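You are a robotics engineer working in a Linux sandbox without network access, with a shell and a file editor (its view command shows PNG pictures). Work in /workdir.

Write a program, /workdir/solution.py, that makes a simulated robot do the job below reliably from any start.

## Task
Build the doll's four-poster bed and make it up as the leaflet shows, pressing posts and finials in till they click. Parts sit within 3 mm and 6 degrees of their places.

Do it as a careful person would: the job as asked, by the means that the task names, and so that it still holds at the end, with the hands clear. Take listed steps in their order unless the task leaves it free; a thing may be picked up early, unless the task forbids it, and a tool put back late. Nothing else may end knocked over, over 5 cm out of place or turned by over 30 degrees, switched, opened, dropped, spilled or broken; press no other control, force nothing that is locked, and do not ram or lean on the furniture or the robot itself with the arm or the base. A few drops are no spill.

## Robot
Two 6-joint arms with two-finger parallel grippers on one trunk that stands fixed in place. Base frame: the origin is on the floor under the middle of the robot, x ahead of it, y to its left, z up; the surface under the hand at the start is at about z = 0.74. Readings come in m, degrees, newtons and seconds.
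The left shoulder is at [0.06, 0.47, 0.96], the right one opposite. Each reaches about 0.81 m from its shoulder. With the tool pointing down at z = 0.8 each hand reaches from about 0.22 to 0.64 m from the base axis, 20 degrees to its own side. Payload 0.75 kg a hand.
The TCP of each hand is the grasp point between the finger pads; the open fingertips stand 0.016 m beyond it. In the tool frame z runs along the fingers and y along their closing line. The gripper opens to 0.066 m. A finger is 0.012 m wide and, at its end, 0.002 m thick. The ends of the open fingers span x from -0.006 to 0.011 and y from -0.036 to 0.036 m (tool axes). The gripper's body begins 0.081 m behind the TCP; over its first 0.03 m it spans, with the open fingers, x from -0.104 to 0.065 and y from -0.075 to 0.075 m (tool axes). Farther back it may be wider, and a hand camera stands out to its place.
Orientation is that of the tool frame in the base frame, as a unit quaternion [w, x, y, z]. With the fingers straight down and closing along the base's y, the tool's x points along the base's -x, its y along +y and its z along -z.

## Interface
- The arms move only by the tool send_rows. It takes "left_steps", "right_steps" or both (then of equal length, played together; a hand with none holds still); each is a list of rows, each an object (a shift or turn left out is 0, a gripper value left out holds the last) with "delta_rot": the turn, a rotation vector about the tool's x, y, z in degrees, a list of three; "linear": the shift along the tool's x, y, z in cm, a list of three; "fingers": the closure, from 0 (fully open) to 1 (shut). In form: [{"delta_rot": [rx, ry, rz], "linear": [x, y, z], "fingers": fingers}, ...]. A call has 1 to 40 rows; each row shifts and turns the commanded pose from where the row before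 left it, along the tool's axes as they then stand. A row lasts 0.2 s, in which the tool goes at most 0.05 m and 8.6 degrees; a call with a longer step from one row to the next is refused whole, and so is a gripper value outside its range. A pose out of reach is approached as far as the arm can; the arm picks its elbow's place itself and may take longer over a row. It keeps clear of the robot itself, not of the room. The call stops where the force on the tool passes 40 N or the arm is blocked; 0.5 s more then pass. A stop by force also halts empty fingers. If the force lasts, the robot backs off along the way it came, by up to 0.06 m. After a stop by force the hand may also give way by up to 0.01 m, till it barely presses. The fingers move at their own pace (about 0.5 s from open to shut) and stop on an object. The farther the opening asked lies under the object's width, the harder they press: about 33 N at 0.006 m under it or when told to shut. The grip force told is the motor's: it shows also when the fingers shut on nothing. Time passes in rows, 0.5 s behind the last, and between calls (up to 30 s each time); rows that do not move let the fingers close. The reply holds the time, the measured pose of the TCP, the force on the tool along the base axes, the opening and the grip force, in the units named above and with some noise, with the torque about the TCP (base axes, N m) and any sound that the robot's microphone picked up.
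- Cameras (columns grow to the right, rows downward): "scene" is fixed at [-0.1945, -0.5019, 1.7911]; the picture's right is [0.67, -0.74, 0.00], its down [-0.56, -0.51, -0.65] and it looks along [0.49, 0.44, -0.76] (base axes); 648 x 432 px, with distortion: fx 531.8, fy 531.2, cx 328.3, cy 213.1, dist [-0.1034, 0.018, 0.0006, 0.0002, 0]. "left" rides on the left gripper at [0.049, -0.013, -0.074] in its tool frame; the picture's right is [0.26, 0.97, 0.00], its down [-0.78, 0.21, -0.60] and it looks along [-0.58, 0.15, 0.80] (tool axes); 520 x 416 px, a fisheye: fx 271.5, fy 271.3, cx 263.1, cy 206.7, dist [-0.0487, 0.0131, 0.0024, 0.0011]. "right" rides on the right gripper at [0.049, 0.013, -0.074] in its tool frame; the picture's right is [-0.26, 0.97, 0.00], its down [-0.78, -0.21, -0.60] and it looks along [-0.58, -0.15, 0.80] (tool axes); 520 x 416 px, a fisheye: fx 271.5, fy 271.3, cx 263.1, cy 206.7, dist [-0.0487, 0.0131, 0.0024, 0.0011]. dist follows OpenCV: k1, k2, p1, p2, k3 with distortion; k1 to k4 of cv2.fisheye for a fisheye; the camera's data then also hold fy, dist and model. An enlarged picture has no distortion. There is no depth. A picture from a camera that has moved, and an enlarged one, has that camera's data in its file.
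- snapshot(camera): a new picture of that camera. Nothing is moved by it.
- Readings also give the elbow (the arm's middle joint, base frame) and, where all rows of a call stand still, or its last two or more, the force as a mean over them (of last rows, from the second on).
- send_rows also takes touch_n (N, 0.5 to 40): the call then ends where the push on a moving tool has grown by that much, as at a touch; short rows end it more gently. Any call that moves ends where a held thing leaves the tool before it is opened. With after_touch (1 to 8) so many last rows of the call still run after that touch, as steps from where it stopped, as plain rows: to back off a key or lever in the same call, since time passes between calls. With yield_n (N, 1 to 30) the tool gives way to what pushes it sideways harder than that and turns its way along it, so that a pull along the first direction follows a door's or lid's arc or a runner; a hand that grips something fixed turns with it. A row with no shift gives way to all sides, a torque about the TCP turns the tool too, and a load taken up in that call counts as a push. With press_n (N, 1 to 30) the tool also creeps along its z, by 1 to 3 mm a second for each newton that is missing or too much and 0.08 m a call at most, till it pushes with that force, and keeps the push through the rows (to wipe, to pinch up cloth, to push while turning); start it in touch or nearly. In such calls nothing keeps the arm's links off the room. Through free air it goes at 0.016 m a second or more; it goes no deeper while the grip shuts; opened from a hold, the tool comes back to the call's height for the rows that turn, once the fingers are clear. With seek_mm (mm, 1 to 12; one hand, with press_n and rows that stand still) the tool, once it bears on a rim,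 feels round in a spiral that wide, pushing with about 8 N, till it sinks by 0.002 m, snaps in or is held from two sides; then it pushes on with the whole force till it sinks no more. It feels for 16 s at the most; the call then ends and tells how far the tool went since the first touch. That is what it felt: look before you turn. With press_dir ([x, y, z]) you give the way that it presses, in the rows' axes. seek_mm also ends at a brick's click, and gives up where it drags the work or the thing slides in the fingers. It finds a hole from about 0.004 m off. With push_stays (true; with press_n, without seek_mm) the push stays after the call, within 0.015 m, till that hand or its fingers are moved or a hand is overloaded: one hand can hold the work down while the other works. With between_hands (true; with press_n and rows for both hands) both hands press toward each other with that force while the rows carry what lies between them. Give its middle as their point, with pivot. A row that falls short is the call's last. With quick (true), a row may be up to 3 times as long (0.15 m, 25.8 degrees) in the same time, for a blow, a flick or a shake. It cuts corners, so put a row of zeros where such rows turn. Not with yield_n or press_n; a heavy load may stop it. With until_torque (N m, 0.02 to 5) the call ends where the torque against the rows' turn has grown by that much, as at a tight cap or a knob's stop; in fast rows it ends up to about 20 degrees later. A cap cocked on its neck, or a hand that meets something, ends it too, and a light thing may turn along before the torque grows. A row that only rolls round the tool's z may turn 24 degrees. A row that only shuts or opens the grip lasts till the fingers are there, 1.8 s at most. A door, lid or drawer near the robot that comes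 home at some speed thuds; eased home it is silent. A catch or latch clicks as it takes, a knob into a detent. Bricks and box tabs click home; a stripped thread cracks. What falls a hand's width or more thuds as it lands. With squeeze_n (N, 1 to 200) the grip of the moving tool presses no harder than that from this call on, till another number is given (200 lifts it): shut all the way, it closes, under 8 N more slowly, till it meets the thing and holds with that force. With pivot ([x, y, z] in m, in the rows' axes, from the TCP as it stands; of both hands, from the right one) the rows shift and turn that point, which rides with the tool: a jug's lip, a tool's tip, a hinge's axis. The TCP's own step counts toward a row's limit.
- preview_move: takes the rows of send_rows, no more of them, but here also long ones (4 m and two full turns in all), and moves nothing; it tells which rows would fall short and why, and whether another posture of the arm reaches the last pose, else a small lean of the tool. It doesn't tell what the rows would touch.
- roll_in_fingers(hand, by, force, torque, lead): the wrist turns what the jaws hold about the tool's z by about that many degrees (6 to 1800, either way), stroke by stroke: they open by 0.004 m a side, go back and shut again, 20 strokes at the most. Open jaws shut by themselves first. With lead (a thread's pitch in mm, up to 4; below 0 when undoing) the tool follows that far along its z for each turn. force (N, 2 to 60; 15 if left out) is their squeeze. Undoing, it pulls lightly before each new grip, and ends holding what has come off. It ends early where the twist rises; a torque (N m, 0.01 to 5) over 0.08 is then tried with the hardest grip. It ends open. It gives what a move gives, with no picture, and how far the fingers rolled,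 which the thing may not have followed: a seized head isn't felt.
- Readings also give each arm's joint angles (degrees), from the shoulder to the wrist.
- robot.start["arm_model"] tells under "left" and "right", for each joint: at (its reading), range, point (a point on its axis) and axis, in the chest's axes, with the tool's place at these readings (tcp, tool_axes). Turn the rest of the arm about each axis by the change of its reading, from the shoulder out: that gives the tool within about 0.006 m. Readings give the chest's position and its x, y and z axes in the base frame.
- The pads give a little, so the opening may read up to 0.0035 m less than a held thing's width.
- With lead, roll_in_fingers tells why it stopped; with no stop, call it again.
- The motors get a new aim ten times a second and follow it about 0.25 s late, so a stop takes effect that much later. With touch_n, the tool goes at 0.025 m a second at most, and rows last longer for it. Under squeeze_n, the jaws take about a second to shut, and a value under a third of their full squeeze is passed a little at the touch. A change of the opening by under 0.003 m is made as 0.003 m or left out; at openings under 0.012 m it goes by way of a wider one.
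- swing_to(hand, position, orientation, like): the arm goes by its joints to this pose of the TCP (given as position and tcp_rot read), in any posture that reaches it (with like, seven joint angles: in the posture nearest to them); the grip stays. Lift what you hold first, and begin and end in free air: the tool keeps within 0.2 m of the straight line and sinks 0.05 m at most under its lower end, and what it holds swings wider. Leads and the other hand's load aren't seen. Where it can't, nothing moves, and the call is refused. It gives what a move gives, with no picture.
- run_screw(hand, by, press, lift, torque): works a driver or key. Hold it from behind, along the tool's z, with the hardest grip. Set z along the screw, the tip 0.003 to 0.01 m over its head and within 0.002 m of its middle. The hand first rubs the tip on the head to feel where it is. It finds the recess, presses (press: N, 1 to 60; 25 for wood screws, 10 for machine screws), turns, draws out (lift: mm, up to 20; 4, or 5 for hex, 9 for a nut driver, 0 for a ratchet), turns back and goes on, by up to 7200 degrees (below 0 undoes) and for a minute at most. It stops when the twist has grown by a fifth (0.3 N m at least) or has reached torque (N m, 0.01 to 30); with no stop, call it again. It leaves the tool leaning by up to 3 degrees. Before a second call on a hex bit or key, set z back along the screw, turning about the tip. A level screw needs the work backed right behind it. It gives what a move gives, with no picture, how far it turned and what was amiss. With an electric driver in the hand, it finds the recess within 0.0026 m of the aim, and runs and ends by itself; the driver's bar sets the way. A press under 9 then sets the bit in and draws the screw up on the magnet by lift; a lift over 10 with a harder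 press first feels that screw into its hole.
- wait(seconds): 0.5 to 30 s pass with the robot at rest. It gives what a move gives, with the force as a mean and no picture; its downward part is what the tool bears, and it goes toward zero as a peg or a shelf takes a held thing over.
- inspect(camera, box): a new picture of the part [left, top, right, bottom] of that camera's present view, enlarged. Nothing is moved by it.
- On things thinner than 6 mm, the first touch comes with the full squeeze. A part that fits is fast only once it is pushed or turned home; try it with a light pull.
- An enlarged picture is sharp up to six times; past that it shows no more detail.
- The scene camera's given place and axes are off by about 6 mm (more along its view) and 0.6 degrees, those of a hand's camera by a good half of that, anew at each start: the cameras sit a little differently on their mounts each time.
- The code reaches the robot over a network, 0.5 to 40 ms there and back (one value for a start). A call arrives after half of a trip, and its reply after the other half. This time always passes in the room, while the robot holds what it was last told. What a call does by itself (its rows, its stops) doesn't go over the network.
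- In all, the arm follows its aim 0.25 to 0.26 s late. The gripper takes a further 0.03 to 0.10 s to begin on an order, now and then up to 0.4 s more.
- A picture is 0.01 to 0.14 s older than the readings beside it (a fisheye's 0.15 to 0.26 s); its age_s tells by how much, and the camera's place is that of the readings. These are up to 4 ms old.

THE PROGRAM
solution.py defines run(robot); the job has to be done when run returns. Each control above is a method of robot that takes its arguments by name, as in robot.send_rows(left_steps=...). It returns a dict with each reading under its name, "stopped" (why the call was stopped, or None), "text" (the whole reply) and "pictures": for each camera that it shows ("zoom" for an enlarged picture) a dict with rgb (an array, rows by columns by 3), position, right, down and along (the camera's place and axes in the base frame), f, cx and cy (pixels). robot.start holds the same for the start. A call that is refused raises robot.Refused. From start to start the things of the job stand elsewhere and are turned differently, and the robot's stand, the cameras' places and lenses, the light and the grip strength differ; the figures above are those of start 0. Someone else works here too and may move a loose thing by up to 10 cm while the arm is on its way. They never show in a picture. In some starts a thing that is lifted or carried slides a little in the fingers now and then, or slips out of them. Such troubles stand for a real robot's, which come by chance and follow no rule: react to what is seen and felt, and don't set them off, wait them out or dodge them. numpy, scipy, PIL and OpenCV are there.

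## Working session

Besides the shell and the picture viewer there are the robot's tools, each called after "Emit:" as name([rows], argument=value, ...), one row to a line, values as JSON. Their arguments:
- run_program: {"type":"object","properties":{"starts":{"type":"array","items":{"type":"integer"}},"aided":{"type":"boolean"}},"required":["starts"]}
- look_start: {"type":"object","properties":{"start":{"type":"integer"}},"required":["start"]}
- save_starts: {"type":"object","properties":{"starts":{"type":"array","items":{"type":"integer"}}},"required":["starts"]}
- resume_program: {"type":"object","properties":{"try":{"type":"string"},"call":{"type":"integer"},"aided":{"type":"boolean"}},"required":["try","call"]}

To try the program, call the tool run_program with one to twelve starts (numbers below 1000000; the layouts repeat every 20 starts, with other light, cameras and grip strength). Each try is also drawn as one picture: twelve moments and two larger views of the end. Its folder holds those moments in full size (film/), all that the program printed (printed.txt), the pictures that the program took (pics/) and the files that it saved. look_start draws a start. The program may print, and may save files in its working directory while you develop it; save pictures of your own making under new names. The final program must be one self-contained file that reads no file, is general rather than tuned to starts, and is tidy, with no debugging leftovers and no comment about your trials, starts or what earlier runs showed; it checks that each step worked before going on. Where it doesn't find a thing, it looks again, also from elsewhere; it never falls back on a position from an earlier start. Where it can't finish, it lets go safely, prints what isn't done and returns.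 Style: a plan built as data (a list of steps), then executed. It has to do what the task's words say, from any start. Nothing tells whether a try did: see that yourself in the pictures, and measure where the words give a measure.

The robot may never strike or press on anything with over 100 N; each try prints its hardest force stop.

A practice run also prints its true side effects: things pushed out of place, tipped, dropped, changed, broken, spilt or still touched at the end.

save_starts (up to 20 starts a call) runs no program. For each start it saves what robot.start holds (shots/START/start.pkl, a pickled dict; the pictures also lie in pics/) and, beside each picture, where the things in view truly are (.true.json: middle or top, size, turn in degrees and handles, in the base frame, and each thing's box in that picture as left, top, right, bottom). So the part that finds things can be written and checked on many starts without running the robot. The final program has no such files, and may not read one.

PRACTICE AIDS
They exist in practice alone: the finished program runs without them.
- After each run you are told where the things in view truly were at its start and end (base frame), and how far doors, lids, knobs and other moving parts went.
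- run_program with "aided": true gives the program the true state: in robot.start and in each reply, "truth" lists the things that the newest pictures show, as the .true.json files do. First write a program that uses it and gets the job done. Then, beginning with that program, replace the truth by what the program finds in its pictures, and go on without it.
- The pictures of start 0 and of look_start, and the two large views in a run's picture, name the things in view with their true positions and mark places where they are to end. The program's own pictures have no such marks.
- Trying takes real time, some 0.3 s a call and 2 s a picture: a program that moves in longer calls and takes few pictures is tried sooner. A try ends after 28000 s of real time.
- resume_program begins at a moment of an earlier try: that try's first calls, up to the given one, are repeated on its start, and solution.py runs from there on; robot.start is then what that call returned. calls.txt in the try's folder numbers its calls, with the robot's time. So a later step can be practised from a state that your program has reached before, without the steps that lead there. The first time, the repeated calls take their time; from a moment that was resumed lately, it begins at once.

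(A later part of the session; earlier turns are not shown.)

```bash
cd /workdir; cat src/a_math* src/b_solid* src/c_model*
```

```text
import collections
import contextlib
import copy
import functools
import heapq
import itertools

import cv2
import numpy as np
from scipy import ndimage
from scipy.linalg import block_diag
from scipy.spatial import ConvexHull
from scipy.spatial.transform import Rotation

# ---------------------------------------------------------------- frames
MM = 1e-3
X, Y, Z = np.eye(3)


def unit(v):
    v = np.asarray(v, float)
    return v / np.maximum(np.linalg.norm(v, axis=-1, keepdims=True), 1e-12)


def norm(v):
    return np.linalg.norm(v, axis=-1)


def turn(axis, degrees):
    return Rotation.from_rotvec(unit(axis) * np.radians(degrees)).as_matrix()


def rotvec(R):
    return Rotation.from_matrix(R[:3, :3]).as_rotvec()


def frame(p=(0, 0, 0), R=np.eye(3)):
    T = np.eye(4)
    T[:3, :3], T[:3, 3] = R, p
    return T


def inv(T):
    return frame(-T[:3, :3].T @ T[:3, 3], T[:3, :3].T)


def apply(T, P):
    return np.asarray(P) @ T[:3, :3].T + T[:3, 3]


def shifted(T, d):
    return frame(T[:3, 3] + d, T[:3, :3])


def nudged(T, d):
    """T shifted by d[:3] and turned about its own origin by d[3:], both in the outer axes."""
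    return frame(T[:3, 3] + d[:3], Rotation.from_rotvec(d[3:]).as_matrix() @ T[:3, :3])


def gap(A, B):
    """The nudge that takes A to B."""
    return np.r_[B[:3, 3] - A[:3, 3], rotvec(B[:3, :3] @ A[:3, :3].T)]


def between(a, b):
    """The least rotation that takes direction a to direction b."""
    c = np.cross(a, b)
    return turn(c, np.degrees(np.arctan2(norm(c), np.dot(a, b))))


def angle(a, b):
    return np.degrees(np.arccos(np.clip(np.dot(unit(a), unit(b)), -1, 1)))


def thinned(points, spacing):
    return points[np.unique(np.round(points / spacing), axis=0, return_index=True)[1]]


def spread(mm, degrees):
    """The covariance of a pose, from its spread along and about the three axes."""
    return np.diag(np.r_[np.broadcast_to(mm, 3) * MM, np.radians(np.broadcast_to(degrees, 3))] ** 2)


# ---------------------------------------------------------------- solids and bodies
class Solid:
    """A convex piece of one material, given by its corner points in mm."""

    def __init__(self, points, material):
        self.material = material
        self.points = np.asarray(points, float) * MM
        hull = ConvexHull(self.points)
        planes = hull.equations
        self.planes = planes[np.unique(planes.round(6) + 0.0, axis=0, return_index=True)[1]]
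        face, corner = np.nonzero(hull.neighbors > np.arange(len(planes))[:, None])
        sides = np.stack([planes[face, :3], planes[hull.neighbors[face, corner], :3]], 1)
        ends = np.stack([hull.simplices[face, (corner + 1) % 3], hull.simplices[face, (corner + 2) % 3]], 1)
        real = (sides[:, 0] * sides[:, 1]).sum(1) < 0.9999
        self.ends, self.sides = self.points[ends[real]], sides[real]
        self.centre = (self.points.min(0) + self.points.max(0)) / 2
        self.half, self.radius = self.points.max(0) - self.centre, norm(self.points - self.centre).max()

    def wire(self):
        """Points along the edges."""
        return thinned(np.concatenate([np.linspace(a, b, int(norm(b - a) / 0.003) + 2) for a, b in self.ends]), 1.5 * MM)

    def heights(self, points):
        """How far each point lies outside each face."""
        return points @ self.planes[:, :3].T + self.planes[:, 3]

    def hit(self, origin, rays):
        """Where rays from origin enter the solid (inf if they miss), and the normal there."""
        slope = rays @ self.planes[:, :3].T
        slope[np.abs(slope) < 1e-9] = 1e-9
        t = -(self.planes[:, :3] @ origin + self.planes[:, 3]) / slope
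        enter = np.where(slope < 0, t, -np.inf)
        face = enter.argmax(1)
        t_in = enter[np.arange(len(rays)), face]
        inside = (t_in < np.where(slope > 0, t, np.inf).min(1)) & (t_in > 0)
        return np.where(inside, t_in, np.inf), self.planes[face, :3]


def box(x, y, z, material):
    return Solid(list(itertools.product(x, y, z)), material)


def about(middle, half):
    return middle - half, middle + half


def ring(radius, z, at=(0, 0), n=24):
    a = np.arange(n) * 2 * np.pi / n
    return np.c_[at[0] + radius * np.cos(a), at[1] + radius * np.sin(a), np.full(n, z)]


def bore(at, z, radius):
    """The dark mouth of a round hole."""
    return Solid(np.r_[ring(radius, z, at), ring(radius, z + 0.02, at)], "hole")


def turned(material, *pieces):
    """A body of revolution about z, from convex pieces of its (z, radius) outline."""
    return [Solid(np.concatenate([ring(r, z) for z, r in piece]), material) for piece in pieces]


def cushion(size, corner, edge, material, side_material=None):
    """A box with rounded upright corners and rounded upper and lower edges; its sides may be of other stuff."""
    def layers(*degrees):
        points = []
        for a, b in itertools.product(np.radians(np.arange(0, 91, 22.5)), np.radians(degrees)):
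            r = corner - edge + edge * np.cos(b)
            z = edge * (1 + np.sin(b)) + (size[2] - 2 * edge) * (b > 0)
            points += [[u * (size[0] / 2 - corner + r * np.cos(a)), v * (size[1] / 2 - corner + r * np.sin(a)), z]
                       for u in (-1, 1) for v in (-1, 1)]
        return points

    if side_material:
        return [Solid(layers(30, 60, 90), material), Solid(layers(-90, -60, -30, 0, 1e-6, 30), side_material)]
    return [Solid(layers(-90, -60, -30, 0, 1e-6, 30, 60, 90), material)]


class Body:
    """Solids that move together. `local` is their pose on the parent, or on the board if there is none."""

    def __init__(self, solids=(), local=np.eye(4), parent=None):
        self.solids, self.local, self.parent = solids, local, parent

    @property
    def pose(self):
        return self.parent.pose @ self.local if self.parent else self.local

    def rides_on(self, other):
        return self is other or bool(self.parent and self.parent.rides_on(other))


def cast(bodies, origin, rays):
    """For each ray: the distance to the first solid, its material and normal, and its body's number."""
    depth, normal = np.full(len(rays), np.inf), np.zeros((len(rays), 3))
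    material, owner = np.full(len(rays), "", "U10"), np.full(len(rays), -1)
    for number, body in enumerate(bodies):
        R = body.pose[:3, :3]
        o, d = apply(inv(body.pose), origin), rays @ R
        centres = np.array([s.centre for s in body.solids]) - o
        radii = np.array([s.radius for s in body.solids])
        near = (centres ** 2).sum(1)[:, None] - (centres @ d.T) ** 2 < radii[:, None] ** 2
        for solid, row in zip(body.solids, near):
            i = np.flatnonzero(row)
            if len(i):
                t, n = solid.hit(o, d[i])
                first = t < depth[i]
                i = i[first]
                depth[i], normal[i], material[i], owner[i] = t[first], n[first] @ R.T, solid.material, number
    return depth, material, normal, owner


class Obstacles:
    """Bodies as they stand now, made ready for testing others against them."""

    def __init__(self, bodies):
        self.pieces = [(solid, pose) for body in bodies for pose in [body.pose] for solid in body.solids if solid.material != "hole"]
        poses = np.array([pose for _, pose in self.pieces]).reshape(-1, 4, 4)
        centres, halves = (np.reshape([getattr(solid, name) for solid, _ in self.pieces], (-1, 3, 1)) for name in ("centre", "half"))
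        self.centres = (poses[:, :3, :3] @ centres)[..., 0] + poses[:, :3, 3]
        self.halves = (np.abs(poses[:, :3, :3]) @ halves)[..., 0]

    def clearance(self, bodies, enough, least=-np.inf):
        """How far the bodies keep from these, up to `enough`; the search ends once it is under `least`."""
        other, result = Obstacles(bodies), enough
        apart = (np.abs(other.centres[:, None] - self.centres) - other.halves[:, None] - self.halves).max(-1)
        for i, j in sorted(zip(*np.nonzero(apart < enough)), key=apart.__getitem__):
            (a, A), (b, B) = other.pieces[i], self.pieces[j]
            D = inv(B) @ A
            if b.heights(apply(D, a.points)).min(0).max() < result > a.heights(apply(inv(D), b.points)).min(0).max():
                result = min(result, b.heights(apply(D, a.wire)).max(1).min(), a.heights(apply(inv(D), b.wire)).max(1).min())
                if result < least:
                    break
        return result

    def clear(self, bodies, margin):
        return self.clearance(bodies, margin, margin) >= margin


# ---------------------------------------------------------------- the kit, in mm
# The board's frame: origin in the middle of the mat's top, x away from the robot, z up.
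SIDES = (-1, 1)
TABLE_Z, FLOOR_Z, DECK_Z, SLOT_Z, FRAME_Z = -9.0, 17.6, 39.0, 49.2, 50.0
BOARD_HALF = np.array([160, 390]) * MM
BED_X = 75.0
SOCKETS = [(BED_X + 36 * a, 68.0 * b) for a in (1, -1) for b in SIDES]
POST_HOLDERS = [(95.0, -165.0 - 58 * k) for k in range(4)]
FINIAL_STANDS = [(-115.0, a * y) for a in SIDES for y in (275.0, 330.0)]
PANEL_HOLDERS = {"headboard": (-110.0, 185.0), "footboard": (-110.0, -185.0)}


def board_solids():
    solids = [box((-160, 160), (-390, 390), (TABLE_Z, -0.01), "pine"), box((-160, 160), (-390, 390), (-0.01, 0), "mat")]
    for x, y in PANEL_HOLDERS.values():
        solids.append(box(about(x, 8.2), about(y, 33.8), (0, 13), "pine"))
    for x, y in FINIAL_STANDS:
        solids += [box(about(x, 9.6), about(y, 9.6), (0, 8), "pine"), bore((x, y), 8, 3.7)]
    for x, y in POST_HOLDERS:
        solids += [box(about(x, 10.5), about(y, 10.5), (0, 11.6), "pine"), bore((x, y), 11.6, 4.3)]
    return solids


def bed_solids():
    """The bed's frame on its plate, which stands loose on the mat; it starts out with its origin on the board's."""
    solids = [box((-25, 133), (-105, 105), (0, FLOOR_Z), "pine"), box(about(BED_X, 29.5), (-61, 61), (36.9, DECK_Z), "pine")]
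    for x, y in SOCKETS:
        solids += [box(about(x, 6.95), about(y, 6.95), (FLOOR_Z, FRAME_Z), "mahogany"), bore((x, y), FRAME_Z, 4.26)]
    for a in SIDES:
        solids += [box(about(BED_X, 29.05), about(68 * a, 6.95), (34.4, SLOT_Z), "mahogany"),
                   box(about(BED_X, 27.65), about(68 * a, 2.4), (SLOT_Z, SLOT_Z + 0.02), "hole"),
                   box(about(BED_X + 32.25 * a, 2.75), (-61.05, 61.05), (36.9, 47.2), "mahogany"),
                   box(about(BED_X, 32), about(54.8 * a, 3.3), (FLOOR_Z, 36.9), "mahogany")]
    return solids


def surround_solids():
    """The table, its brink, over which a thing may stick out, and the room that the leaflet takes up."""
    leaflet = [(x, y, z) for x, z in [(180, TABLE_Z), (390, 260), (390, TABLE_Z)] for y in (-270, 270)]
    return [box((-184, 420), (-600, 600), (-50, TABLE_Z), "table"), box((-215, -184), (-600, 600), (-50, TABLE_Z), "brink"),
            Solid(leaflet, "")]


GROUND = Obstacles([Body(board_solids()[:2] + surround_solids()[:1])])


def robot_solids():
    """The robot's own deck, with room to spare, in its base frame."""
    return [box((-400, 184), (-700, 700), (500, 848), "")]


def trundle_solids():
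    nose = [(x, a * y, z) for x, y, top in [(36.4, 49.2, 16.2), (41, 45.6, 13.6)] for a in SIDES for z in (0, top)]
    solids = [box((-27, -23.7), (-52, 52), (0.5, 17.5), "mahogany"), box((-23.7, -21.2), (-46.3, 46.3), (0, 16.2), "pine"),
              box((-21.2, 36.4), (-46.3, 46.3), (0, 1.8), "pine"), Solid(nose, "pine"),
              *(box((-23.7, 36.4), about(47.75 * a, 1.45), (0, 16.2), "pine") for a in SIDES)]
    for piece in ([(-41, 3.6), (-39.6, 5), (-35, 5), (-33, 2.3)], [(-33, 2.3), (-27, 2.3)]):
        solids.append(Solid(np.concatenate([ring(r, x) for x, r in piece])[:, [2, 0, 1]] + [0, 0, 9.3], "brass"))
    return solids


def panel_solids(height, arch):
    outline = [(-1, 0), (1, 0)] + [(a, height - arch * a * a) for a in np.linspace(-1, 1, 9)]
    return [Solid([(x, 26.8 * a, z) for x in (-2, 2) for a, z in outline], "panel")]


def quilt_solids():
    patches = [((-10.25, 10.25), (30.75, 40.6)), ((10.25, 20.5), (20.5, 30.75)), ((-20.5, -10.25), (20.5, 30.75)),
               ((20.5, 27.6), (10.25, 20.5)), ((-27.6, -20.5), (10.25, 20.5))]
    return [*cushion((56, 82, 9), 9, 3.3, "patchwork"),
            *(box(x, a * np.array(y), (3, 9.02), "rose") for x, y in patches for a in SIDES)]


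def canopy_solids():
    solids = [box((-34.1, 34.1), (-2.9, 2.9), (0.5, 16.9), "mahogany")]
    for a in SIDES:
        solids += [box(about(36 * a, 1.9), (-61.55, 61.55), (0.5, 16), "mahogany"),
                   box((-29.55, 29.55), about(68 * a, 1.9), (0.5, 16), "mahogany")]
        for b in SIDES:
            solids += [box(about(36 * a, 6.45), about(68 * b, 6.45), (0, 17), "mahogany"),
                       bore((36 * a, 68 * b), 17, 3.62)]
    return solids


SHAPES = {
    "bed": bed_solids(),
    "trundle": trundle_solids(),
    "headboard": panel_solids(56, 6.7),
    "footboard": panel_solids(34, 6.2),
    "mattress": cushion((56.4, 119.2, 18.2), 10, 2, "ticking", "band"),
    "pillow": cushion((44, 26, 12), 8, 3, "linen"),
    "quilt": quilt_solids(),
    "canopy": canopy_solids(),
    "post": turned("mahogany", [(0, 2.5), (2.5, 3.7), (11.5, 3.7)], [(11.5, 6.3), (17, 6.3), (19.5, 4.1)],
                   [(19.5, 4.1), (29, 5.9), (37, 5.9), (45.5, 4)], [(45.5, 4), (48.5, 5.8), (51.5, 5.8), (54.5, 4.4)],
                   [(54.5, 4.4), (64, 5.3), (82, 5.2), (102, 3.9)], [(102, 3.9), (105.5, 6), (109.5, 6)],
                   [(109.5, 2.9), (115, 2.9), (117.5, 1.5)]),
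    "finial": turned("brass", [(0, 1.7), (2.3, 3), (7.2, 3)], [(7.2, 5.4), (9.2, 5.4), (11, 3.4)],
                     [(11, 3.4), (13.3, 5.9), (20.5, 5.9), (24, 3.7), (26.3, 0.7)]),
}

FLAT, ON_ITS_SIDE, ON_ITS_FACE = np.eye(4), frame(6 * MM * Z, turn(Y, 90)), frame(2 * MM * Z, turn(Y, 90))
ROUND = ("post", "finial")
Kind = collections.namedtuple("Kind", "rests spins yaw_period yaw_step lopsided")
KINDS = {
    "trundle": Kind([FLAT], [0], 360, 12, False),
    "canopy": Kind([FLAT], [0, 180], 180, 6, False),
    "quilt": Kind([FLAT], [0, 180], 180, 12, False),
    "mattress": Kind([FLAT], [0, 180], 180, 9, False),
    "pillow": Kind([FLAT], [0, 180], 180, 15, False),
    "finial": Kind([ON_ITS_SIDE], [0, -12, 12], 360, 30, True),
    "post": Kind([ON_ITS_SIDE], [0, -12, 12], 360, 8, True),
    "headboard": Kind([ON_ITS_FACE], [0, 180], 360, 12, True),
    "footboard": Kind([ON_ITS_FACE], [0, 180], 360, 12, True),
}
```

```bash
cd /workdir; cat src/d_vision* src/e_kin*
```

```text
# ---------------------------------------------------------------- pictures
# Mean and spread of log(R/G), log(G/B) and log brightness of each material, taken against the mat's.
COLOURS = {
    "mat": ((0.0, 0.0, -0.05), (0.04, 0.045, 0.3)),
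    "table": ((0.09, 0.09, 0.4), (0.05, 0.06, 0.3)),
    "pine": ((0.30, 0.50, -0.15), (0.07, 0.13, 0.5)),
    "mahogany": ((0.56, 0.45, -0.8), (0.13, 0.17, 0.5)),
    "panel": ((0.52, 0.3, -0.7), (0.14, 0.3, 0.5)),
    "hole": ((0.45, 0.4, -1.8), (0.25, 0.3, 0.55)),
    "brass": ((0.32, 1.0, -0.5), (0.11, 0.33, 0.6)),
    "black": ((0.08, 0.08, -1.5), (0.11, 0.13, 0.5)),
    "ticking": ((0.04, 0.04, 0.2), (0.07, 0.07, 0.35)),
    "band": ((0.0, 0.0, -0.3), (0.14, 0.15, 0.6)),
    "linen": ((0.09, 0.07, 0.45), (0.05, 0.06, 0.25)),
    "patchwork": ((0.08, 0.1, 0.35), (0.11, 0.08, 0.3)),
    "rose": ((0.58, -0.03, 0.1), (0.11, 0.08, 0.35)),
}


def tones(rgb):
    logs = np.log(np.asarray(rgb, np.float32) + 6)
    return np.stack([logs[..., 0] - logs[..., 1], logs[..., 1] - logs[..., 2], logs.mean(-1)], -1)


def likeness(tone, material, shade=0):
    """From 0 to 1: how much a tone looks like the material, which may lie in so deep a shade."""
    mean, spread = COLOURS[material]
    off = tone - mean
    dimmed = np.clip(-off[..., 2:], 0, shade)
    return 1 / (1 + ((((off + dimmed * Z) / spread / (1 + 0.6 * dimmed)) ** 2).sum(-1) / 7) ** 3)


class View:
    """A picture. Its camera's pose on the board is that of the body `camera`."""

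    def __init__(self, picture, camera):
        self.camera = camera
        self.rgb = cv2.GaussianBlur(picture["rgb"].astype(np.float32), (0, 0), 0.7)
        self.size = np.array(self.rgb.shape[1::-1])
        self.f = np.array([picture["f"], picture.get("fy", picture["f"])])
        self.c = np.array([picture["cx"], picture["cy"]])
        self.lens = [*picture["dist"][::-1], 1] if picture.get("model") == "fisheye" else None
        self.mat, self.blinds = None, []

    def reduced(self, factor):
        view = copy.copy(self)
        view.size = np.round(self.size * min(factor, 1)).astype(int)
        view.rgb = cv2.resize(self.rgb, view.size.tolist(), interpolation=cv2.INTER_AREA)
        view.f, view.c = self.f * view.size / self.size, (self.c + 0.5) * view.size / self.size - 0.5
        return view

    def held_still(self, blinds=()):
        """The same picture, with its camera and these bodies, which hide part of it, fixed as they are known now."""
        view = copy.copy(self)
        view.camera, view.blinds = Body(local=self.camera.pose), [Body(body.solids, body.pose) for body in blinds]
        return view

    @property
    def origin(self):
        return self.camera.pose[:3, 3]

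    def project(self, points):
        C = apply(inv(self.camera.pose), points)
        if self.lens is None:
            return C[..., :2] / np.maximum(C[..., 2:], 1e-4) * self.f + self.c
        off = np.minimum(np.arctan2(norm(C[..., :2]), C[..., 2]), 1.5)
        return unit(C[..., :2]) * (off * np.polyval(self.lens, off * off))[..., None] * self.f + self.c

    def rays(self, pixels):
        x = (pixels - self.c) / self.f
        off = np.arctan(norm(x))
        for _ in range(0 if self.lens is None else 6):
            off = norm(x) / np.polyval(self.lens, off * off)
        return np.c_[unit(x) * np.sin(off)[:, None], np.cos(off)] @ self.camera.pose[:3, :3].T

    def shows(self, pixels, margin=4):
        inside = (pixels > margin).all(-1) & (pixels < self.size - 1 - margin).all(-1)
        return inside if self.lens is None else inside & (norm(pixels - self.c) < self.f[0] - margin)

    def colour(self, pixels):
        pixels = pixels.astype(np.float32)
        return cv2.remap(self.rgb, pixels[..., 0], pixels[..., 1], cv2.INTER_LINEAR, borderMode=cv2.BORDER_REPLICATE)

    def tone(self, pixels):
        return tones(self.colour(pixels)) - self.mat

    def balance(self, bodies, known=None):
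        """Take the mat's tone from the picture; `known` is its tone in this camera's earlier ones."""
        grid = np.stack(np.meshgrid(*[np.linspace(5, s - 6, 48) for s in self.size]), -1).reshape(-1, 2)
        grid = grid[self.shows(grid)]
        tone = tones(self.colour(grid[None])[0])
        material = cast(bodies, self.origin, self.rays(grid))[1]
        if known is None:
            greys = tone[(material == "mat") & (tone[:, 2] > 4) & (norm(tone[:, :2]) < 0.25)]
            if len(greys) >= 20:
                bluest = greys[np.argsort(greys[:, :2].sum(1))[:len(greys) // 2]]
                self.mat = np.median(bluest, 0)
            return
        levels = []
        for name, offset in (("mat", 0), ("pine", -0.05)):
            mean, spread = COLOURS[name]
            fits = (material == name) & (norm((tone - known - mean)[:, :2] / spread[:2]) < 1.5) & (tone[:, 2] > 3.9)
            levels = np.r_[levels, tone[fits, 2] - offset]
        self.mat = np.r_[known[:2], np.median(levels) if len(levels) >= 20 else known[2]]


def outline(view, bodies, fitted, spacing):
    """Points on the edges of the fitted bodies that this view should show, and what lies on their two sides."""
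    origin, found = view.origin, []
    for number, body in enumerate(bodies):
        if body not in fitted:
            continue
        local = apply(inv(body.pose), origin)
        for solid in body.solids:
            facing = np.einsum("esk,ek->es", solid.sides, local - solid.ends[:, 0]) > 0
            crease = facing.all(1) & ((solid.sides[:, 0] * solid.sides[:, 1]).sum(1) < 0.5)
            ends = apply(body.pose, solid.ends[(facing[:, 0] != facing[:, 1]) | crease])
            along = ends[:, 1] - ends[:, 0]
            sight = ends.mean(1) - origin
            counts = norm(np.cross(along, unit(sight))) / norm(sight) * view.f[0] / spacing + 1e-9
            marks = np.arange(0.5, counts.sum())
            i = np.searchsorted(np.cumsum(counts), marks)
            share = (np.cumsum(counts)[i] - marks) / counts[i]
            found.append(np.c_[ends[i, 1] - share[:, None] * along[i], unit(along[i]), np.full(len(i), number)])
    found = np.concatenate(found)
    found = found[view.shows(view.project(found[:, :3]), 6)]
    points, pixels = found[:, :3], view.project(found[:, :3])
    normals = unit(view.project(points + 1e-4 * found[:, 3:6]) - pixels)[:, ::-1] * [1, -1]
    probes = np.concatenate([pixels + k * normals for k in (-2, 2, -0.1, 0.1)])
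    depth, material, face, _ = (a.reshape(4, len(points), *a.shape[1:]) for a in cast(bodies + view.blinds, origin, view.rays(probes)))
    beyond = depth[2:] - norm(points - origin)
    good = (beyond.min(0) > -2 * MM) & (np.abs(beyond).min(0) < 2 * MM) & (material[:2] == material[2:]).all(0)
    for a, b in ((0, 1), (2, 3)):
        good &= (material[a] != material[b]) | ((face[a] * face[b]).sum(1) < 0.5)
    return points[good], pixels[good], normals[good], material[:2, good], found[good, 6].astype(int)


def find_edges(view, pixels, normals, materials, reach):
    """How far along its normal each edge lies in the picture, and how sure that is (0 to 1)."""
    steps = np.arange(-reach - 2.5, reach + 2.6, 0.5)
    line = pixels[:, None] + steps[:, None] * normals[:, None]
    along = (normals[:, ::-1] * [1, -1])[:, None]
    profile = np.mean([view.colour(line + k * along) for k in (-1.5, 0, 1.5)], 0)
    slope = norm(profile[:, 2:] - profile[:, :-2])
    tone = tones(profile) - view.mat
    match = np.ones((2, *tone.shape[:2]))
    for side, name in itertools.product((0, 1), set(materials.ravel()) & set(COLOURS)):
        rows = materials[side] == name
        match[side, rows] = likeness(tone[rows], name, 0.8)
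    before, after = match[0, :, :-10], match[1, :, 10:]
    plain = np.isin(materials, ("", "mat", "table", "brink"))[:, :, None]
    agree = np.maximum(before, 0.25 * plain[0]) * np.maximum(after, 0.25 * plain[1])
    agree *= view.shows(line[:, 5:-5], 3)
    for side, shift in ((0, slice(None, -10)), (1, slice(10, None))):
        expected = np.isin(materials[side], ("black", "hole", "mahogany", "panel"))[:, None]
        agree *= np.where(expected, 1, 1 - 0.6 * likeness(tone[:, shift], "black"))
    left, middle, right = slope[:, 3:-5], slope[:, 4:-4], slope[:, 5:-3]
    sure = agree * ((middle > left) & (middle >= right)) * middle ** 2 / (middle ** 2 + 60)
    best = (sure * np.sqrt(middle) * np.exp(-(steps[5:-5] / reach) ** 2)).argmax(1)
    a, b, c, sure = (v[np.arange(len(best)), best] for v in (left, middle, right, sure))
    sure = sure * np.where(materials[0] == materials[1], 0.4, 1)
    return steps[5:-5][best] + np.clip(0.25 * (a - c) / np.minimum(a - 2 * b + c, -1e-6), -0.5, 0.5), sure


def fit(views, bodies, fitted, unknowns, reaches):
    """Move the unknown poses till the fitted bodies' edges lie on those in the pictures.

    unknowns maps a body to the covariance of its present pose; reaches are the search widths in
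    degrees, round by round. Gives each unknown's new covariance, and for each fitted body the
    number of its edge points that were found and that were looked for.
    """
    nodes = list(unknowns)
    prior = {node: node.local for node in nodes}
    stiffness = block_diag(*(np.linalg.inv(unknowns[node]) for node in nodes))
    for width in np.radians(reaches):
        found = [np.zeros((0, len(stiffness) + 4))]
        for view in (view.reduced(7 / (width * view.f[0])) for view in views):
            reach = max(width * view.f[0], 2.5)
            points, pixels, normals, materials, owner = outline(view, bodies, fitted, 4)
            if not len(points):
                continue
            offset, sure = find_edges(view, pixels, normals, materials, reach)
            push = np.stack([((view.project(points + 1e-5 * e) - pixels) * normals).sum(1) for e in np.eye(3)], 1) * 1e5
            columns = [offset, sure, owner, np.full(len(points), reach)]
            for node in nodes:
                moves = np.array([body.rides_on(node) for body in bodies])[owner] - 1.0 * view.camera.rides_on(node)
                axes = node.parent.pose[:3, :3] if node.parent else np.eye(3)
                columns.append(moves[:, None] * np.c_[push @ axes, np.cross(points - node.pose[:3, 3], push) @ axes])
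            found.append(np.column_stack(columns))
        found = np.concatenate(found)
        (offsets, weights, owners, reach), rows = found[:, :4].T, found[:, 4:]
        pull = stiffness @ np.concatenate([gap(node.local, prior[node]) for node in nodes])
        step = np.zeros(len(pull))
        for share in np.geomspace(0.7, 0.2, 5):
            scale = np.maximum(share * reach, 0.7)
            weight = weights / (1 + ((offsets - rows @ step) / scale) ** 2) ** 2 / (1 + scale ** 2) / 2
            information = rows.T @ (rows * weight[:, None]) + stiffness
            step = np.linalg.solve(information, rows.T @ (weight * offsets) + pull)
        for k, node in enumerate(nodes):
            node.local = nudged(node.local, step[6 * k:6 * k + 6])
    hits = (np.abs(offsets - rows @ step) < np.maximum(0.35 * reach, 1.2)) & (weights > 0.12)
    counts = {body: (int(hits[owners == n].sum()), int((owners == n).sum()))
              for n, body in enumerate(bodies) if body in fitted}
    covariance = np.linalg.inv(information)
    return {node: covariance[6 * k:6 * k + 6, 6 * k:6 * k + 6] for k, node in enumerate(nodes)}, counts


# ---------------------------------------------------------------- the arms' geometry
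# Joints: waist, shoulder, elbow, forearm roll, wrist pitch, wrist roll; in radians, about z or y of the link before.
# Commands keep within RANGES. Postures are planned some degrees inside LIMITS; the shoulder sags past its command.
HANDS = ("left", "right")
SHOULDERS = {"left": np.array([0.06, 0.47, 0.96]), "right": np.array([0.06, -0.47, 0.96])}
AXES = np.array([Z, Y, Y, Z, Y, Z])
LINKS = np.array([[0, 0, 0], [0.0595, 0, 0.3], [0, 0, 0.2], [0, 0, 0.1], [0, 0, 0.0697], [0, 0, 0.13]])
RANGES = np.radians([[-90, 90], [-65, 69.7], [20, 168], [-165, 165], [6, 124], [-173, 173]])
LIMITS = np.radians([[-85, 85], [-60, 70.5], [24, 165], [-160, 160], [9, 122], [-170, 170]])
LINK_MASSES = np.array([0, 0.79, 0.32, 0.41, 0.12, 0.71])


def link_frames(hand, q):
    """For each joint, the pose of its link in the base frame; the last is the tool's."""
    frames, p, R = [], SHOULDERS[hand], np.eye(3)
    for axis, link, c, s in zip(AXES, LINKS, np.cos(q), np.sin(q)):
        R = R @ (np.array([[c, 0, s], [0, 1, 0], [-s, 0, c]]) if axis[1] else np.array([[c, -s, 0], [s, c, 0], [0, 0, 1]]))
        frames.append(frame(p, R))
        p = p + R @ link
    return np.array([*frames, frame(p, R)])


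def chain(hand, q):
    """The joints' points and axes, and the tool's pose, in the base frame."""
    frames = link_frames(hand, q)
    return frames[:6, :3, 3], np.einsum("jab,jb->ja", frames[:6, :3, :3], AXES), frames[6]


def tool_pose(hand, q):
    return link_frames(hand, q)[6]


def jacobian(hand, q):
    points, axes, tool = chain(hand, q)
    return np.r_[np.cross(axes, tool[:3, 3] - points).T, axes.T]


def gravity_torques(hand, q):
    points, axes, tool = chain(hand, q)
    ends = np.r_[points[1:], [tool[:3, 3] - 0.04 * tool[:3, 2]]]
    middles = 0.35 * points + 0.65 * ends
    return np.array([axes[j] @ np.cross(LINK_MASSES[j:] @ (middles[j:] - points[j]), -9.81 * Z) for j in range(6)])


def joints_for(hand, T):
    """The joint angles for one tool pose or an array of them; NaN where it is too far."""
    x, y, h = np.moveaxis(T[..., :3, 3] - (LINKS[4, 2] + LINKS[5, 2]) * T[..., :3, 2] - SHOULDERS[hand], -1, 0)
    upper, fore, kink = norm(LINKS[1]), LINKS[2, 2] + LINKS[3, 2], np.arctan2(LINKS[1, 0], LINKS[1, 2])
    cosine = (x * x + y * y + h * h - upper ** 2 - fore ** 2) / (2 * upper * fore)
    waist, fold = np.arctan2(y, x), np.arccos(np.where(np.abs(cosine) > 1, np.nan, cosine))
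    lean = np.arctan2(np.hypot(x, y), h) - np.arctan2(fore * np.sin(fold), upper + fore * cosine)
    c, s, cw, sw = np.cos(lean + fold), np.sin(lean + fold), np.cos(waist), np.sin(waist)
    forearm = np.stack([c * cw, c * sw, -s, -sw, cw, 0 * c, s * cw, s * sw, c], -1).reshape(*np.shape(c), 3, 3)
    W = forearm @ T[..., :3, :3]
    return np.stack([waist, lean - kink, fold + kink, np.arctan2(W[..., 1, 2], W[..., 0, 2]),
                     np.arccos(np.clip(W[..., 2, 2], -1, 1)), np.arctan2(W[..., 2, 1], -W[..., 2, 0])], -1)


def slack(q):
    """How many degrees the joints have left to their limits; below 0 where out of reach."""
    return np.degrees(np.nan_to_num(np.minimum(q - LIMITS[:, 0], LIMITS[:, 1] - q), nan=-1.0).min(-1))


# The hand, in mm of the tool's frame.
TIP, PADS = np.array([3.4, 0, 16]) * MM, np.array([3.2, 0, 12]) * MM
FULL_OPENING = 66 * MM


def camera_mount(hand):
    a = 1 if hand == "left" else -1
    axes = np.c_[[a * 0.256, 0.9666, 0], [-0.776, a * 0.206, -0.597], [-0.577, a * 0.153, 0.802]]
    return frame(np.array([48.8, -a * 13, -74.2]) * MM, Rotation.from_matrix(axes).as_matrix())


def finger_solids(side):
    """A shut finger's tip and its root."""
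    sections = [(16, -1.54, 8.34, -0.13, 1.73), (-28, -17.56, 16.92, 4.39, 21.58), (-33, -19.4, 17.9, 4.9, 23.5),
                (-50, -27, 28, 6.7, 26.3), (-81, -21, 21, 7.5, 28)]
    corners = [[(x, side * y, s[0]) for x in s[1:3] for y in s[3:]] for s in sections]
    return [Solid(np.concatenate(corners[:2]), "black"), Solid(np.concatenate(corners[1:]), "black")]


@functools.cache
def palm_solids(hand):
    """What lies behind the fingers, with some mm to spare: rail, motor, the two cameras."""
    side = -13 if hand == "left" else 13
    mount = [(-36, -112), (-36, -138), (-78, -143), (-119, -121), (-107, -90), (-70, -106)]
    cube = [(20, -94), (50, -100), (71, -82), (60, -66), (38, -79), (20, -84)]
    return [box((-26, 26), (-79, 79), (-104, -77), "black"), box((-41, 35), (-34, 34), (-104, -80), "black"),
            box((-41, 30), (-38, 38), (-215, -104), "black"),
            Solid([(x, y, z) for x, z in mount for y in (-27, 27)], "black"),
            Solid([(x, y, z) for x, z in cube for y in about(side, 14)], "black")]


def hand_figure(hand, T, opening):
    """The bodies of a hand at this pose: two fingers and the palm."""
    return [*(Body(FINGERS[side], T @ frame(side * opening / 2 * Y)) for side in SIDES), Body(palm_solids(hand), T)]


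FINGERS = {side: finger_solids(side) for side in SIDES}
LIMB_SOLIDS = {1: [box((-30, 85), (-52, 52), (-30, 330), "black")], 2: [box((-28, 28), (-42, 42), (-30, 320), "black")]}
```

```bash
cd /workdir; cat src/f_arm*
```

```text
# ---------------------------------------------------------------- an arm: what it reads, where it is, how it moves
class Trouble(Exception):
    """Something did not go as meant."""


class Offsets:
    """How the tool's true pose on the board follows from the joint readings; learnt from the pictures.

    The state holds five errors for each joint (fixed, by load, two by angle, and one that holds only
    near the present posture), then nudges of the arm's foot and of the tool.
    """
    NEARBY = np.radians(0.2)

    def __init__(self, hand):
        self.hand, self.base = hand, frame([-0.5, 0, -0.75])
        self.state, self.posture = np.zeros(42), np.zeros(6)
        joints = np.radians(np.r_[[2] * 6, 0, 0.12, 0.3, 0.4, 0.4, 0.1, [0.3] * 12])
        self.covariance = block_diag(np.diag(joints ** 2), np.eye(6) * self.NEARBY ** 2,
                                     spread((12, 12, 6), (0.3, 0.3, 1)), spread(0.5, 0.4))

    def fading(self, q):
        return np.r_[np.ones(24), np.full(6, np.exp(-norm(q - self.posture) / np.radians(40))), np.ones(12)]

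    def terms(self, q):
        return np.hstack([np.diag(t) for t in (np.ones(6), gravity_torques(self.hand, q), np.sin(q), np.cos(q), np.ones(6))])

    def foot(self):
        shoulder = frame(SHOULDERS[self.hand])
        return self.base @ nudged(shoulder, self.state[30:36]) @ inv(shoulder)

    def joint_errors(self, q):
        return self.terms(q) @ (self.state * self.fading(q))[:30]

    def pose(self, q):
        return self.foot() @ tool_pose(self.hand, q + self.joint_errors(q)) @ nudged(np.eye(4), self.state[36:])

    def rough_joints(self, T):
        return joints_for(self.hand, inv(self.foot()) @ T @ inv(nudged(np.eye(4), self.state[36:])))

    def joints(self, T):
        q = rough = self.rough_joints(T)
        for _ in range(3):
            q = rough - self.joint_errors(q)
        return q

    def linearised(self, q):
        T, fading = tool_pose(self.hand, q), self.fading(q)
        lever = np.eye(6)
        lever[:3, 3:] = np.cross(np.eye(3), T[:3, 3] - SHOULDERS[self.hand]).T
        effect = np.c_[jacobian(self.hand, q) @ self.terms(q), lever, block_diag(T[:3, :3], T[:3, :3])]
        effect = block_diag(self.base[:3, :3], self.base[:3, :3]) @ effect
        return effect, self.covariance * np.outer(fading, fading) + np.diag((1 - fading ** 2) * self.NEARBY ** 2)

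    def doubt(self, q):
        """The covariance of the pose at these readings."""
        effect, covariance = self.linearised(q)
        return effect @ covariance @ effect.T + spread(0.15, 0.03)

    def learn(self, q, pose, doubt):
        """Take in that the pictures narrowed the pose at these readings to this, with that covariance."""
        prior = self.doubt(q)
        effect, covariance = self.linearised(q)
        gain = covariance @ effect.T @ np.linalg.inv(prior)
        self.state, self.posture = self.state * self.fading(q), q
        for _ in range(2):
            self.state = self.state + gain @ gap(self.pose(q), pose)
        self.covariance = covariance - gain @ (prior - doubt) @ gain.T * 0.98


class Lead:
    """How far each joint's command has to lie ahead of it, against sag and friction; learnt while moving."""
    SAG, FRICTION = np.radians([[0, 0.16, 0.15, 0.15, 0.15, 0], [0.35, 0.67, 0.48, 0.17, 0.15, 0.27]])

    def __init__(self, hand):
        self.hand, self.state = hand, np.r_[np.zeros(6), self.SAG, self.FRICTION]
        self.covariance = np.diag(np.radians(np.repeat([0.1, 0.06, 0.1], 6)) ** 2)

    def terms(self, q, way):
        return np.c_[np.eye(6), np.diag(-gravity_torques(self.hand, q)), np.diag(way + np.zeros(6))]

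    def at(self, q, way):
        return self.terms(q, way) @ self.state

    def scatter(self, q):
        """The covariance with which the joints take a new command."""
        to_joints = np.linalg.inv(jacobian(self.hand, q))
        return to_joints @ spread(0.33, 0.14) @ to_joints.T + np.radians(0.03) ** 2 * np.eye(6)

    def learn(self, q, aim, way, travel):
        drift = np.radians(np.repeat([0.01 + 0.08 * min(travel, 1), 0, 0.005 + 0.03 * min(travel, 1)], 6))
        self.covariance += np.diag(drift ** 2)
        moved = way != 0
        terms = self.terms(q, way)[moved]
        gain = self.covariance @ terms.T @ np.linalg.inv(terms @ self.covariance @ terms.T + self.scatter(q)[moved][:, moved])
        self.state += gain @ np.clip((aim - q)[moved] - terms @ self.state, *np.radians([-0.6, 0.6]))
        self.covariance -= gain @ terms @ self.covariance
        self.state[12:] = np.clip(self.state[12:], np.radians(0.05), self.FRICTION + np.radians(0.4))


class Arm:
    STIFFNESS = np.degrees([3.0, 4.6, 4.0, 1.0, 1.9, 0.5])
    DRAWS = np.random.default_rng(0).standard_normal((100, 6))

    def __init__(self, robot, hand):
        self.robot, self.hand, self.side = robot, hand, 1 if hand == "left" else -1
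        self.signs = np.where(AXES[:, 2] == 1, -self.side, 1)
        self.offsets, self.lead = Offsets(hand), Lead(hand)
        self.tool = Body(palm_solids(hand))
        self.camera = Body(local=camera_mount(hand), parent=self.tool)
        self.whole, self.mat_tone = View(robot.start["pictures"][hand], self.camera), None
        self.tips = [Body(FINGERS[side][:1], parent=self.tool) for side in SIDES]
        roots = [Body(FINGERS[side][1:], parent=tip) for side, tip in zip(SIDES, self.tips)]
        self.bodies = [self.tool, *self.tips, *roots]
        self.other, self.aim, self.clicked, self.shunned, self.goal = None, None, False, [], None
        self.held, self.hold, self.hold_opening = None, None, 0
        self.read(robot.start)

    def read(self, reply):
        """Take the readings: the joints are refined by the tool's position, which is given more finely."""
        q = np.radians(np.delete(reply[self.hand + "_joint angles"], 2)) * self.signs
        miss = reply[self.hand + "_position"] - tool_pose(self.hand, q)[:3, 3]
        J = jacobian(self.hand, q)[:3]
        self.q = q + J.T @ np.linalg.solve(J @ J.T + 0.1 ** 2 * np.eye(3), miss)
        self.opening = reply[self.hand + "_width"]
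        self.update()

    def update(self):
        self.tool.local = self.offsets.pose(self.q)
        for side, tip in zip(SIDES, self.tips):
            tip.local = frame(side * self.opening / 2 * Y)

    def call(self, control, **arguments):
        try:
            reply = control(**arguments)
        except self.robot.Refused as refusal:
            self.aim = None
            raise Trouble(f"the {self.hand} arm refused: {refusal}") from None
        self.read(reply)
        self.other.read(reply)
        self.clicked |= any(sound in str(reply.get("heard")) for sound in ("click", "snap"))
        for arm in (self, self.other):
            if arm.held and arm.opening < 0.4 * arm.hold_opening:
                part = arm.release()
                part.lose()
                raise Trouble(f"the {part.kind} has slipped out of the fingers")
        return reply

    def release(self):
        part, self.held = self.held, None
        part.local, part.parent = part.pose, None
        return part

    def reluctance(self, q):
        """A cost for joint angles near those that have led to trouble."""
        return np.nan_to_num(sum(3 * np.exp(-(norm(q - bad) / 0.5) ** 2) for bad in self.shunned))

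    @property
    def pose(self):
        return self.tool.local

    def doubt(self):
        return self.offsets.doubt(self.q)

    def learn(self, doubt):
        self.offsets.learn(self.q, self.pose, doubt)
        self.update()

    def limbs(self, q):
        frames = self.offsets.foot() @ link_frames(self.hand, q + self.offsets.joint_errors(q))
        return [Body(solids, frames[j]) for j, solids in LIMB_SOLIDS.items()]

    def figure(self, q):
        """The bodies of the arm and of what it holds, as they would stand at these joint angles."""
        T = self.offsets.pose(q)
        bodies = hand_figure(self.hand, T, self.opening) + self.limbs(q)
        return bodies + [Body(self.held.solids, T @ self.held.local)] if self.held else bodies

    def take_command(self):
        """Set the command to where the arm stands, so that it is known again."""
        self.aim = self.q + self.lead.at(self.q, 0)
        T = tool_pose(self.hand, self.aim)
        x, y, z, w = Rotation.from_matrix(T[:3, :3]).as_quat().tolist()
        self.call(self.robot.swing_to, hand=self.hand, position=T[:3, 3].tolist(), orientation=[w, x, y, z],
                  like=np.insert(np.degrees(self.aim) * self.signs, 2, 0).tolist())

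    def send(self, aims, rest=1):
        """Take the command through these joint angles, a row for each, or more where they lie far apart."""
        rows = []
        if self.aim is None:
            self.take_command()
        last = self.aim
        for aim in np.clip(aims, *RANGES.T):
            for count in itertools.count(1):
                poses = [tool_pose(self.hand, q) for q in np.linspace(last, aim, count + 1)]
                steps = [inv(A) @ B for A, B in zip(poses, poses[1:])]
                if all(norm(D[:3, 3]) < 0.048 and norm(rotvec(D)) < np.radians(8.4) for D in steps):
                    break
            rows += [{"linear": (100 * D[:3, 3]).tolist(), "delta_rot": np.degrees(rotvec(D)).tolist()} for D in steps]
            last = aim
        rows += [{} for _ in range(rest)]
        self.aim = None
        for start in range(0, len(rows), 40):
            reply = self.call(self.robot.send_rows, **{self.hand + "_steps": rows[start:start + 40]})
            if reply["stopped"] or "out of reach" in reply["text"]:
                self.take_command()
                raise Trouble(f"the {self.hand} arm stopped: {reply['stopped'] or 'out of reach'}")
        self.aim = last

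    def follow(self, path, free=True):
        """Move the joints through these angles. Moves in free air teach the lead."""
        start, anchor, way, aims = self.q, self.q, np.zeros(6), []
        for q in path:
            going = np.abs(q - anchor) > np.radians(0.03)
            way, anchor = np.where(going, np.sign(q - anchor), way), np.where(going, q, anchor)
            aims.append(q + self.lead.at(q, way))
        self.send(aims)
        if free:
            self.lead.learn(self.q, self.aim, way, norm(self.q - start))

    def straight(self, T, step):
        """Joint angles along the straight way to a pose on the board."""
        way = gap(self.pose, T)
        count = int(max(norm(way[:3]), 0.2 * norm(way[3:])) / step) + 1
        path = np.array([self.offsets.joints(nudged(self.pose, way * k / count)) for k in range(1, count + 1)])
        if slack(path).min() < min(-3, slack(self.q) - 1):
            raise Trouble(f"the {self.hand} arm cannot reach there")
        return path

    def move(self, T, step=8 * MM, free=True):
        self.follow(self.straight(T, step), free)

    def jacobian_at(self, point):
        """How the joints move a point of the tool (in its frame), in the board's axes."""
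        J = jacobian(self.hand, self.q + self.offsets.joint_errors(self.q))
        J = block_diag(self.offsets.base[:3, :3], self.offsets.base[:3, :3]) @ J
        J[:3] += np.cross(J[3:].T, self.pose[:3, :3] @ point).T
        return J

    def settle(self, T, point, size, within, tries=6):
        """Bring a point of the tool (in its frame) to where it lies in pose T; gives the miss that is left.

        A turn counts as the shift that it gives at this size, and height counts less than the level directions.
        Of all sets of joints, that one is moved which friction and scatter leave the best chance.
        """
        weights, least = np.array([1, 1, 0.4, size, size, size]), np.inf
        for attempt in range(tries + 1):
            miss = weights * gap(self.pose @ frame(point), T @ frame(point))
            least = min(least, norm(miss))
            if attempt == 3 and least > 3.5 * MM or norm(miss) > least + 4 * MM:
                raise Trouble(f"the {self.hand} hand does not get where it should")
            if norm(miss) < within or attempt == tries:
                return norm(miss)
            J = weights[:, None] * self.jacobian_at(point)
            noise = self.DRAWS @ np.linalg.cholesky(self.lead.scatter(self.q) + np.radians(0.04) ** 2 * np.eye(6)).T
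            play, options = self.lead.state[12:], []
            for use, share in itertools.product(list(itertools.product((0, 1), repeat=6))[1:], (0.6, 1)):
                A = J * use
                step = share * np.linalg.solve(A.T @ A + 0.015 ** 2 * np.eye(6), A.T @ miss)
                command = step + np.sign(step) * (np.abs(step) > np.radians(0.03)) * play + noise
                options.append((norm(miss - (command - np.clip(command, -play, play)) @ J.T).mean(), step))
            self.follow([self.q + min(options, key=lambda option: option[0])[1]])

    def press(self, T, point, force):
        """Bear on pose T, so that a point of the tool (in its frame) pushes with this force."""
        q = self.offsets.joints(T)
        if slack(q) < -3:
            raise Trouble(f"the {self.hand} arm cannot press there")
        aim = q + self.lead.at(q, 0) + self.jacobian_at(point)[:3].T @ force / self.STIFFNESS
        count = int(norm(self.jacobian_at(point)[:3] @ (aim - self.aim)) / (3 * MM)) + 1
        self.send(np.linspace(self.aim, aim, count + 1)[1:], rest=3)

    def relax(self):
        """Take the load off, staying where the arm is."""
        self.send([self.q + self.lead.at(self.q, 0)], rest=2)

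    def grip(self, opening, squeeze=200):
        rows = [{"fingers": float(np.clip(1 - opening / FULL_OPENING, 0, 1))}]
        self.call(self.robot.send_rows, **{self.hand + "_steps": rows}, squeeze_n=squeeze)

    def picture(self, box=None):
        if box is None:
            reply = self.robot.snapshot(camera=self.hand)
        else:
            reply = self.robot.inspect(camera=self.hand, box=[int(edge) for edge in box])
        return View(next(iter(reply["pictures"].values())), self.camera)

    def close_up(self, points, margin=10):
        """A picture that is enlarged round these points of the board."""
        size = self.whole.size
        pixels = np.clip(self.whole.project(points), 0, size)
        half = np.clip(np.ptp(pixels, axis=0) / 2 + margin, 40, 170)
        half = np.maximum(half, 0.7 * half.max())
        middle = np.clip((pixels.min(0) + pixels.max(0)) / 2, half, size - half)
        return self.picture(np.r_[middle - half, middle + half])
```

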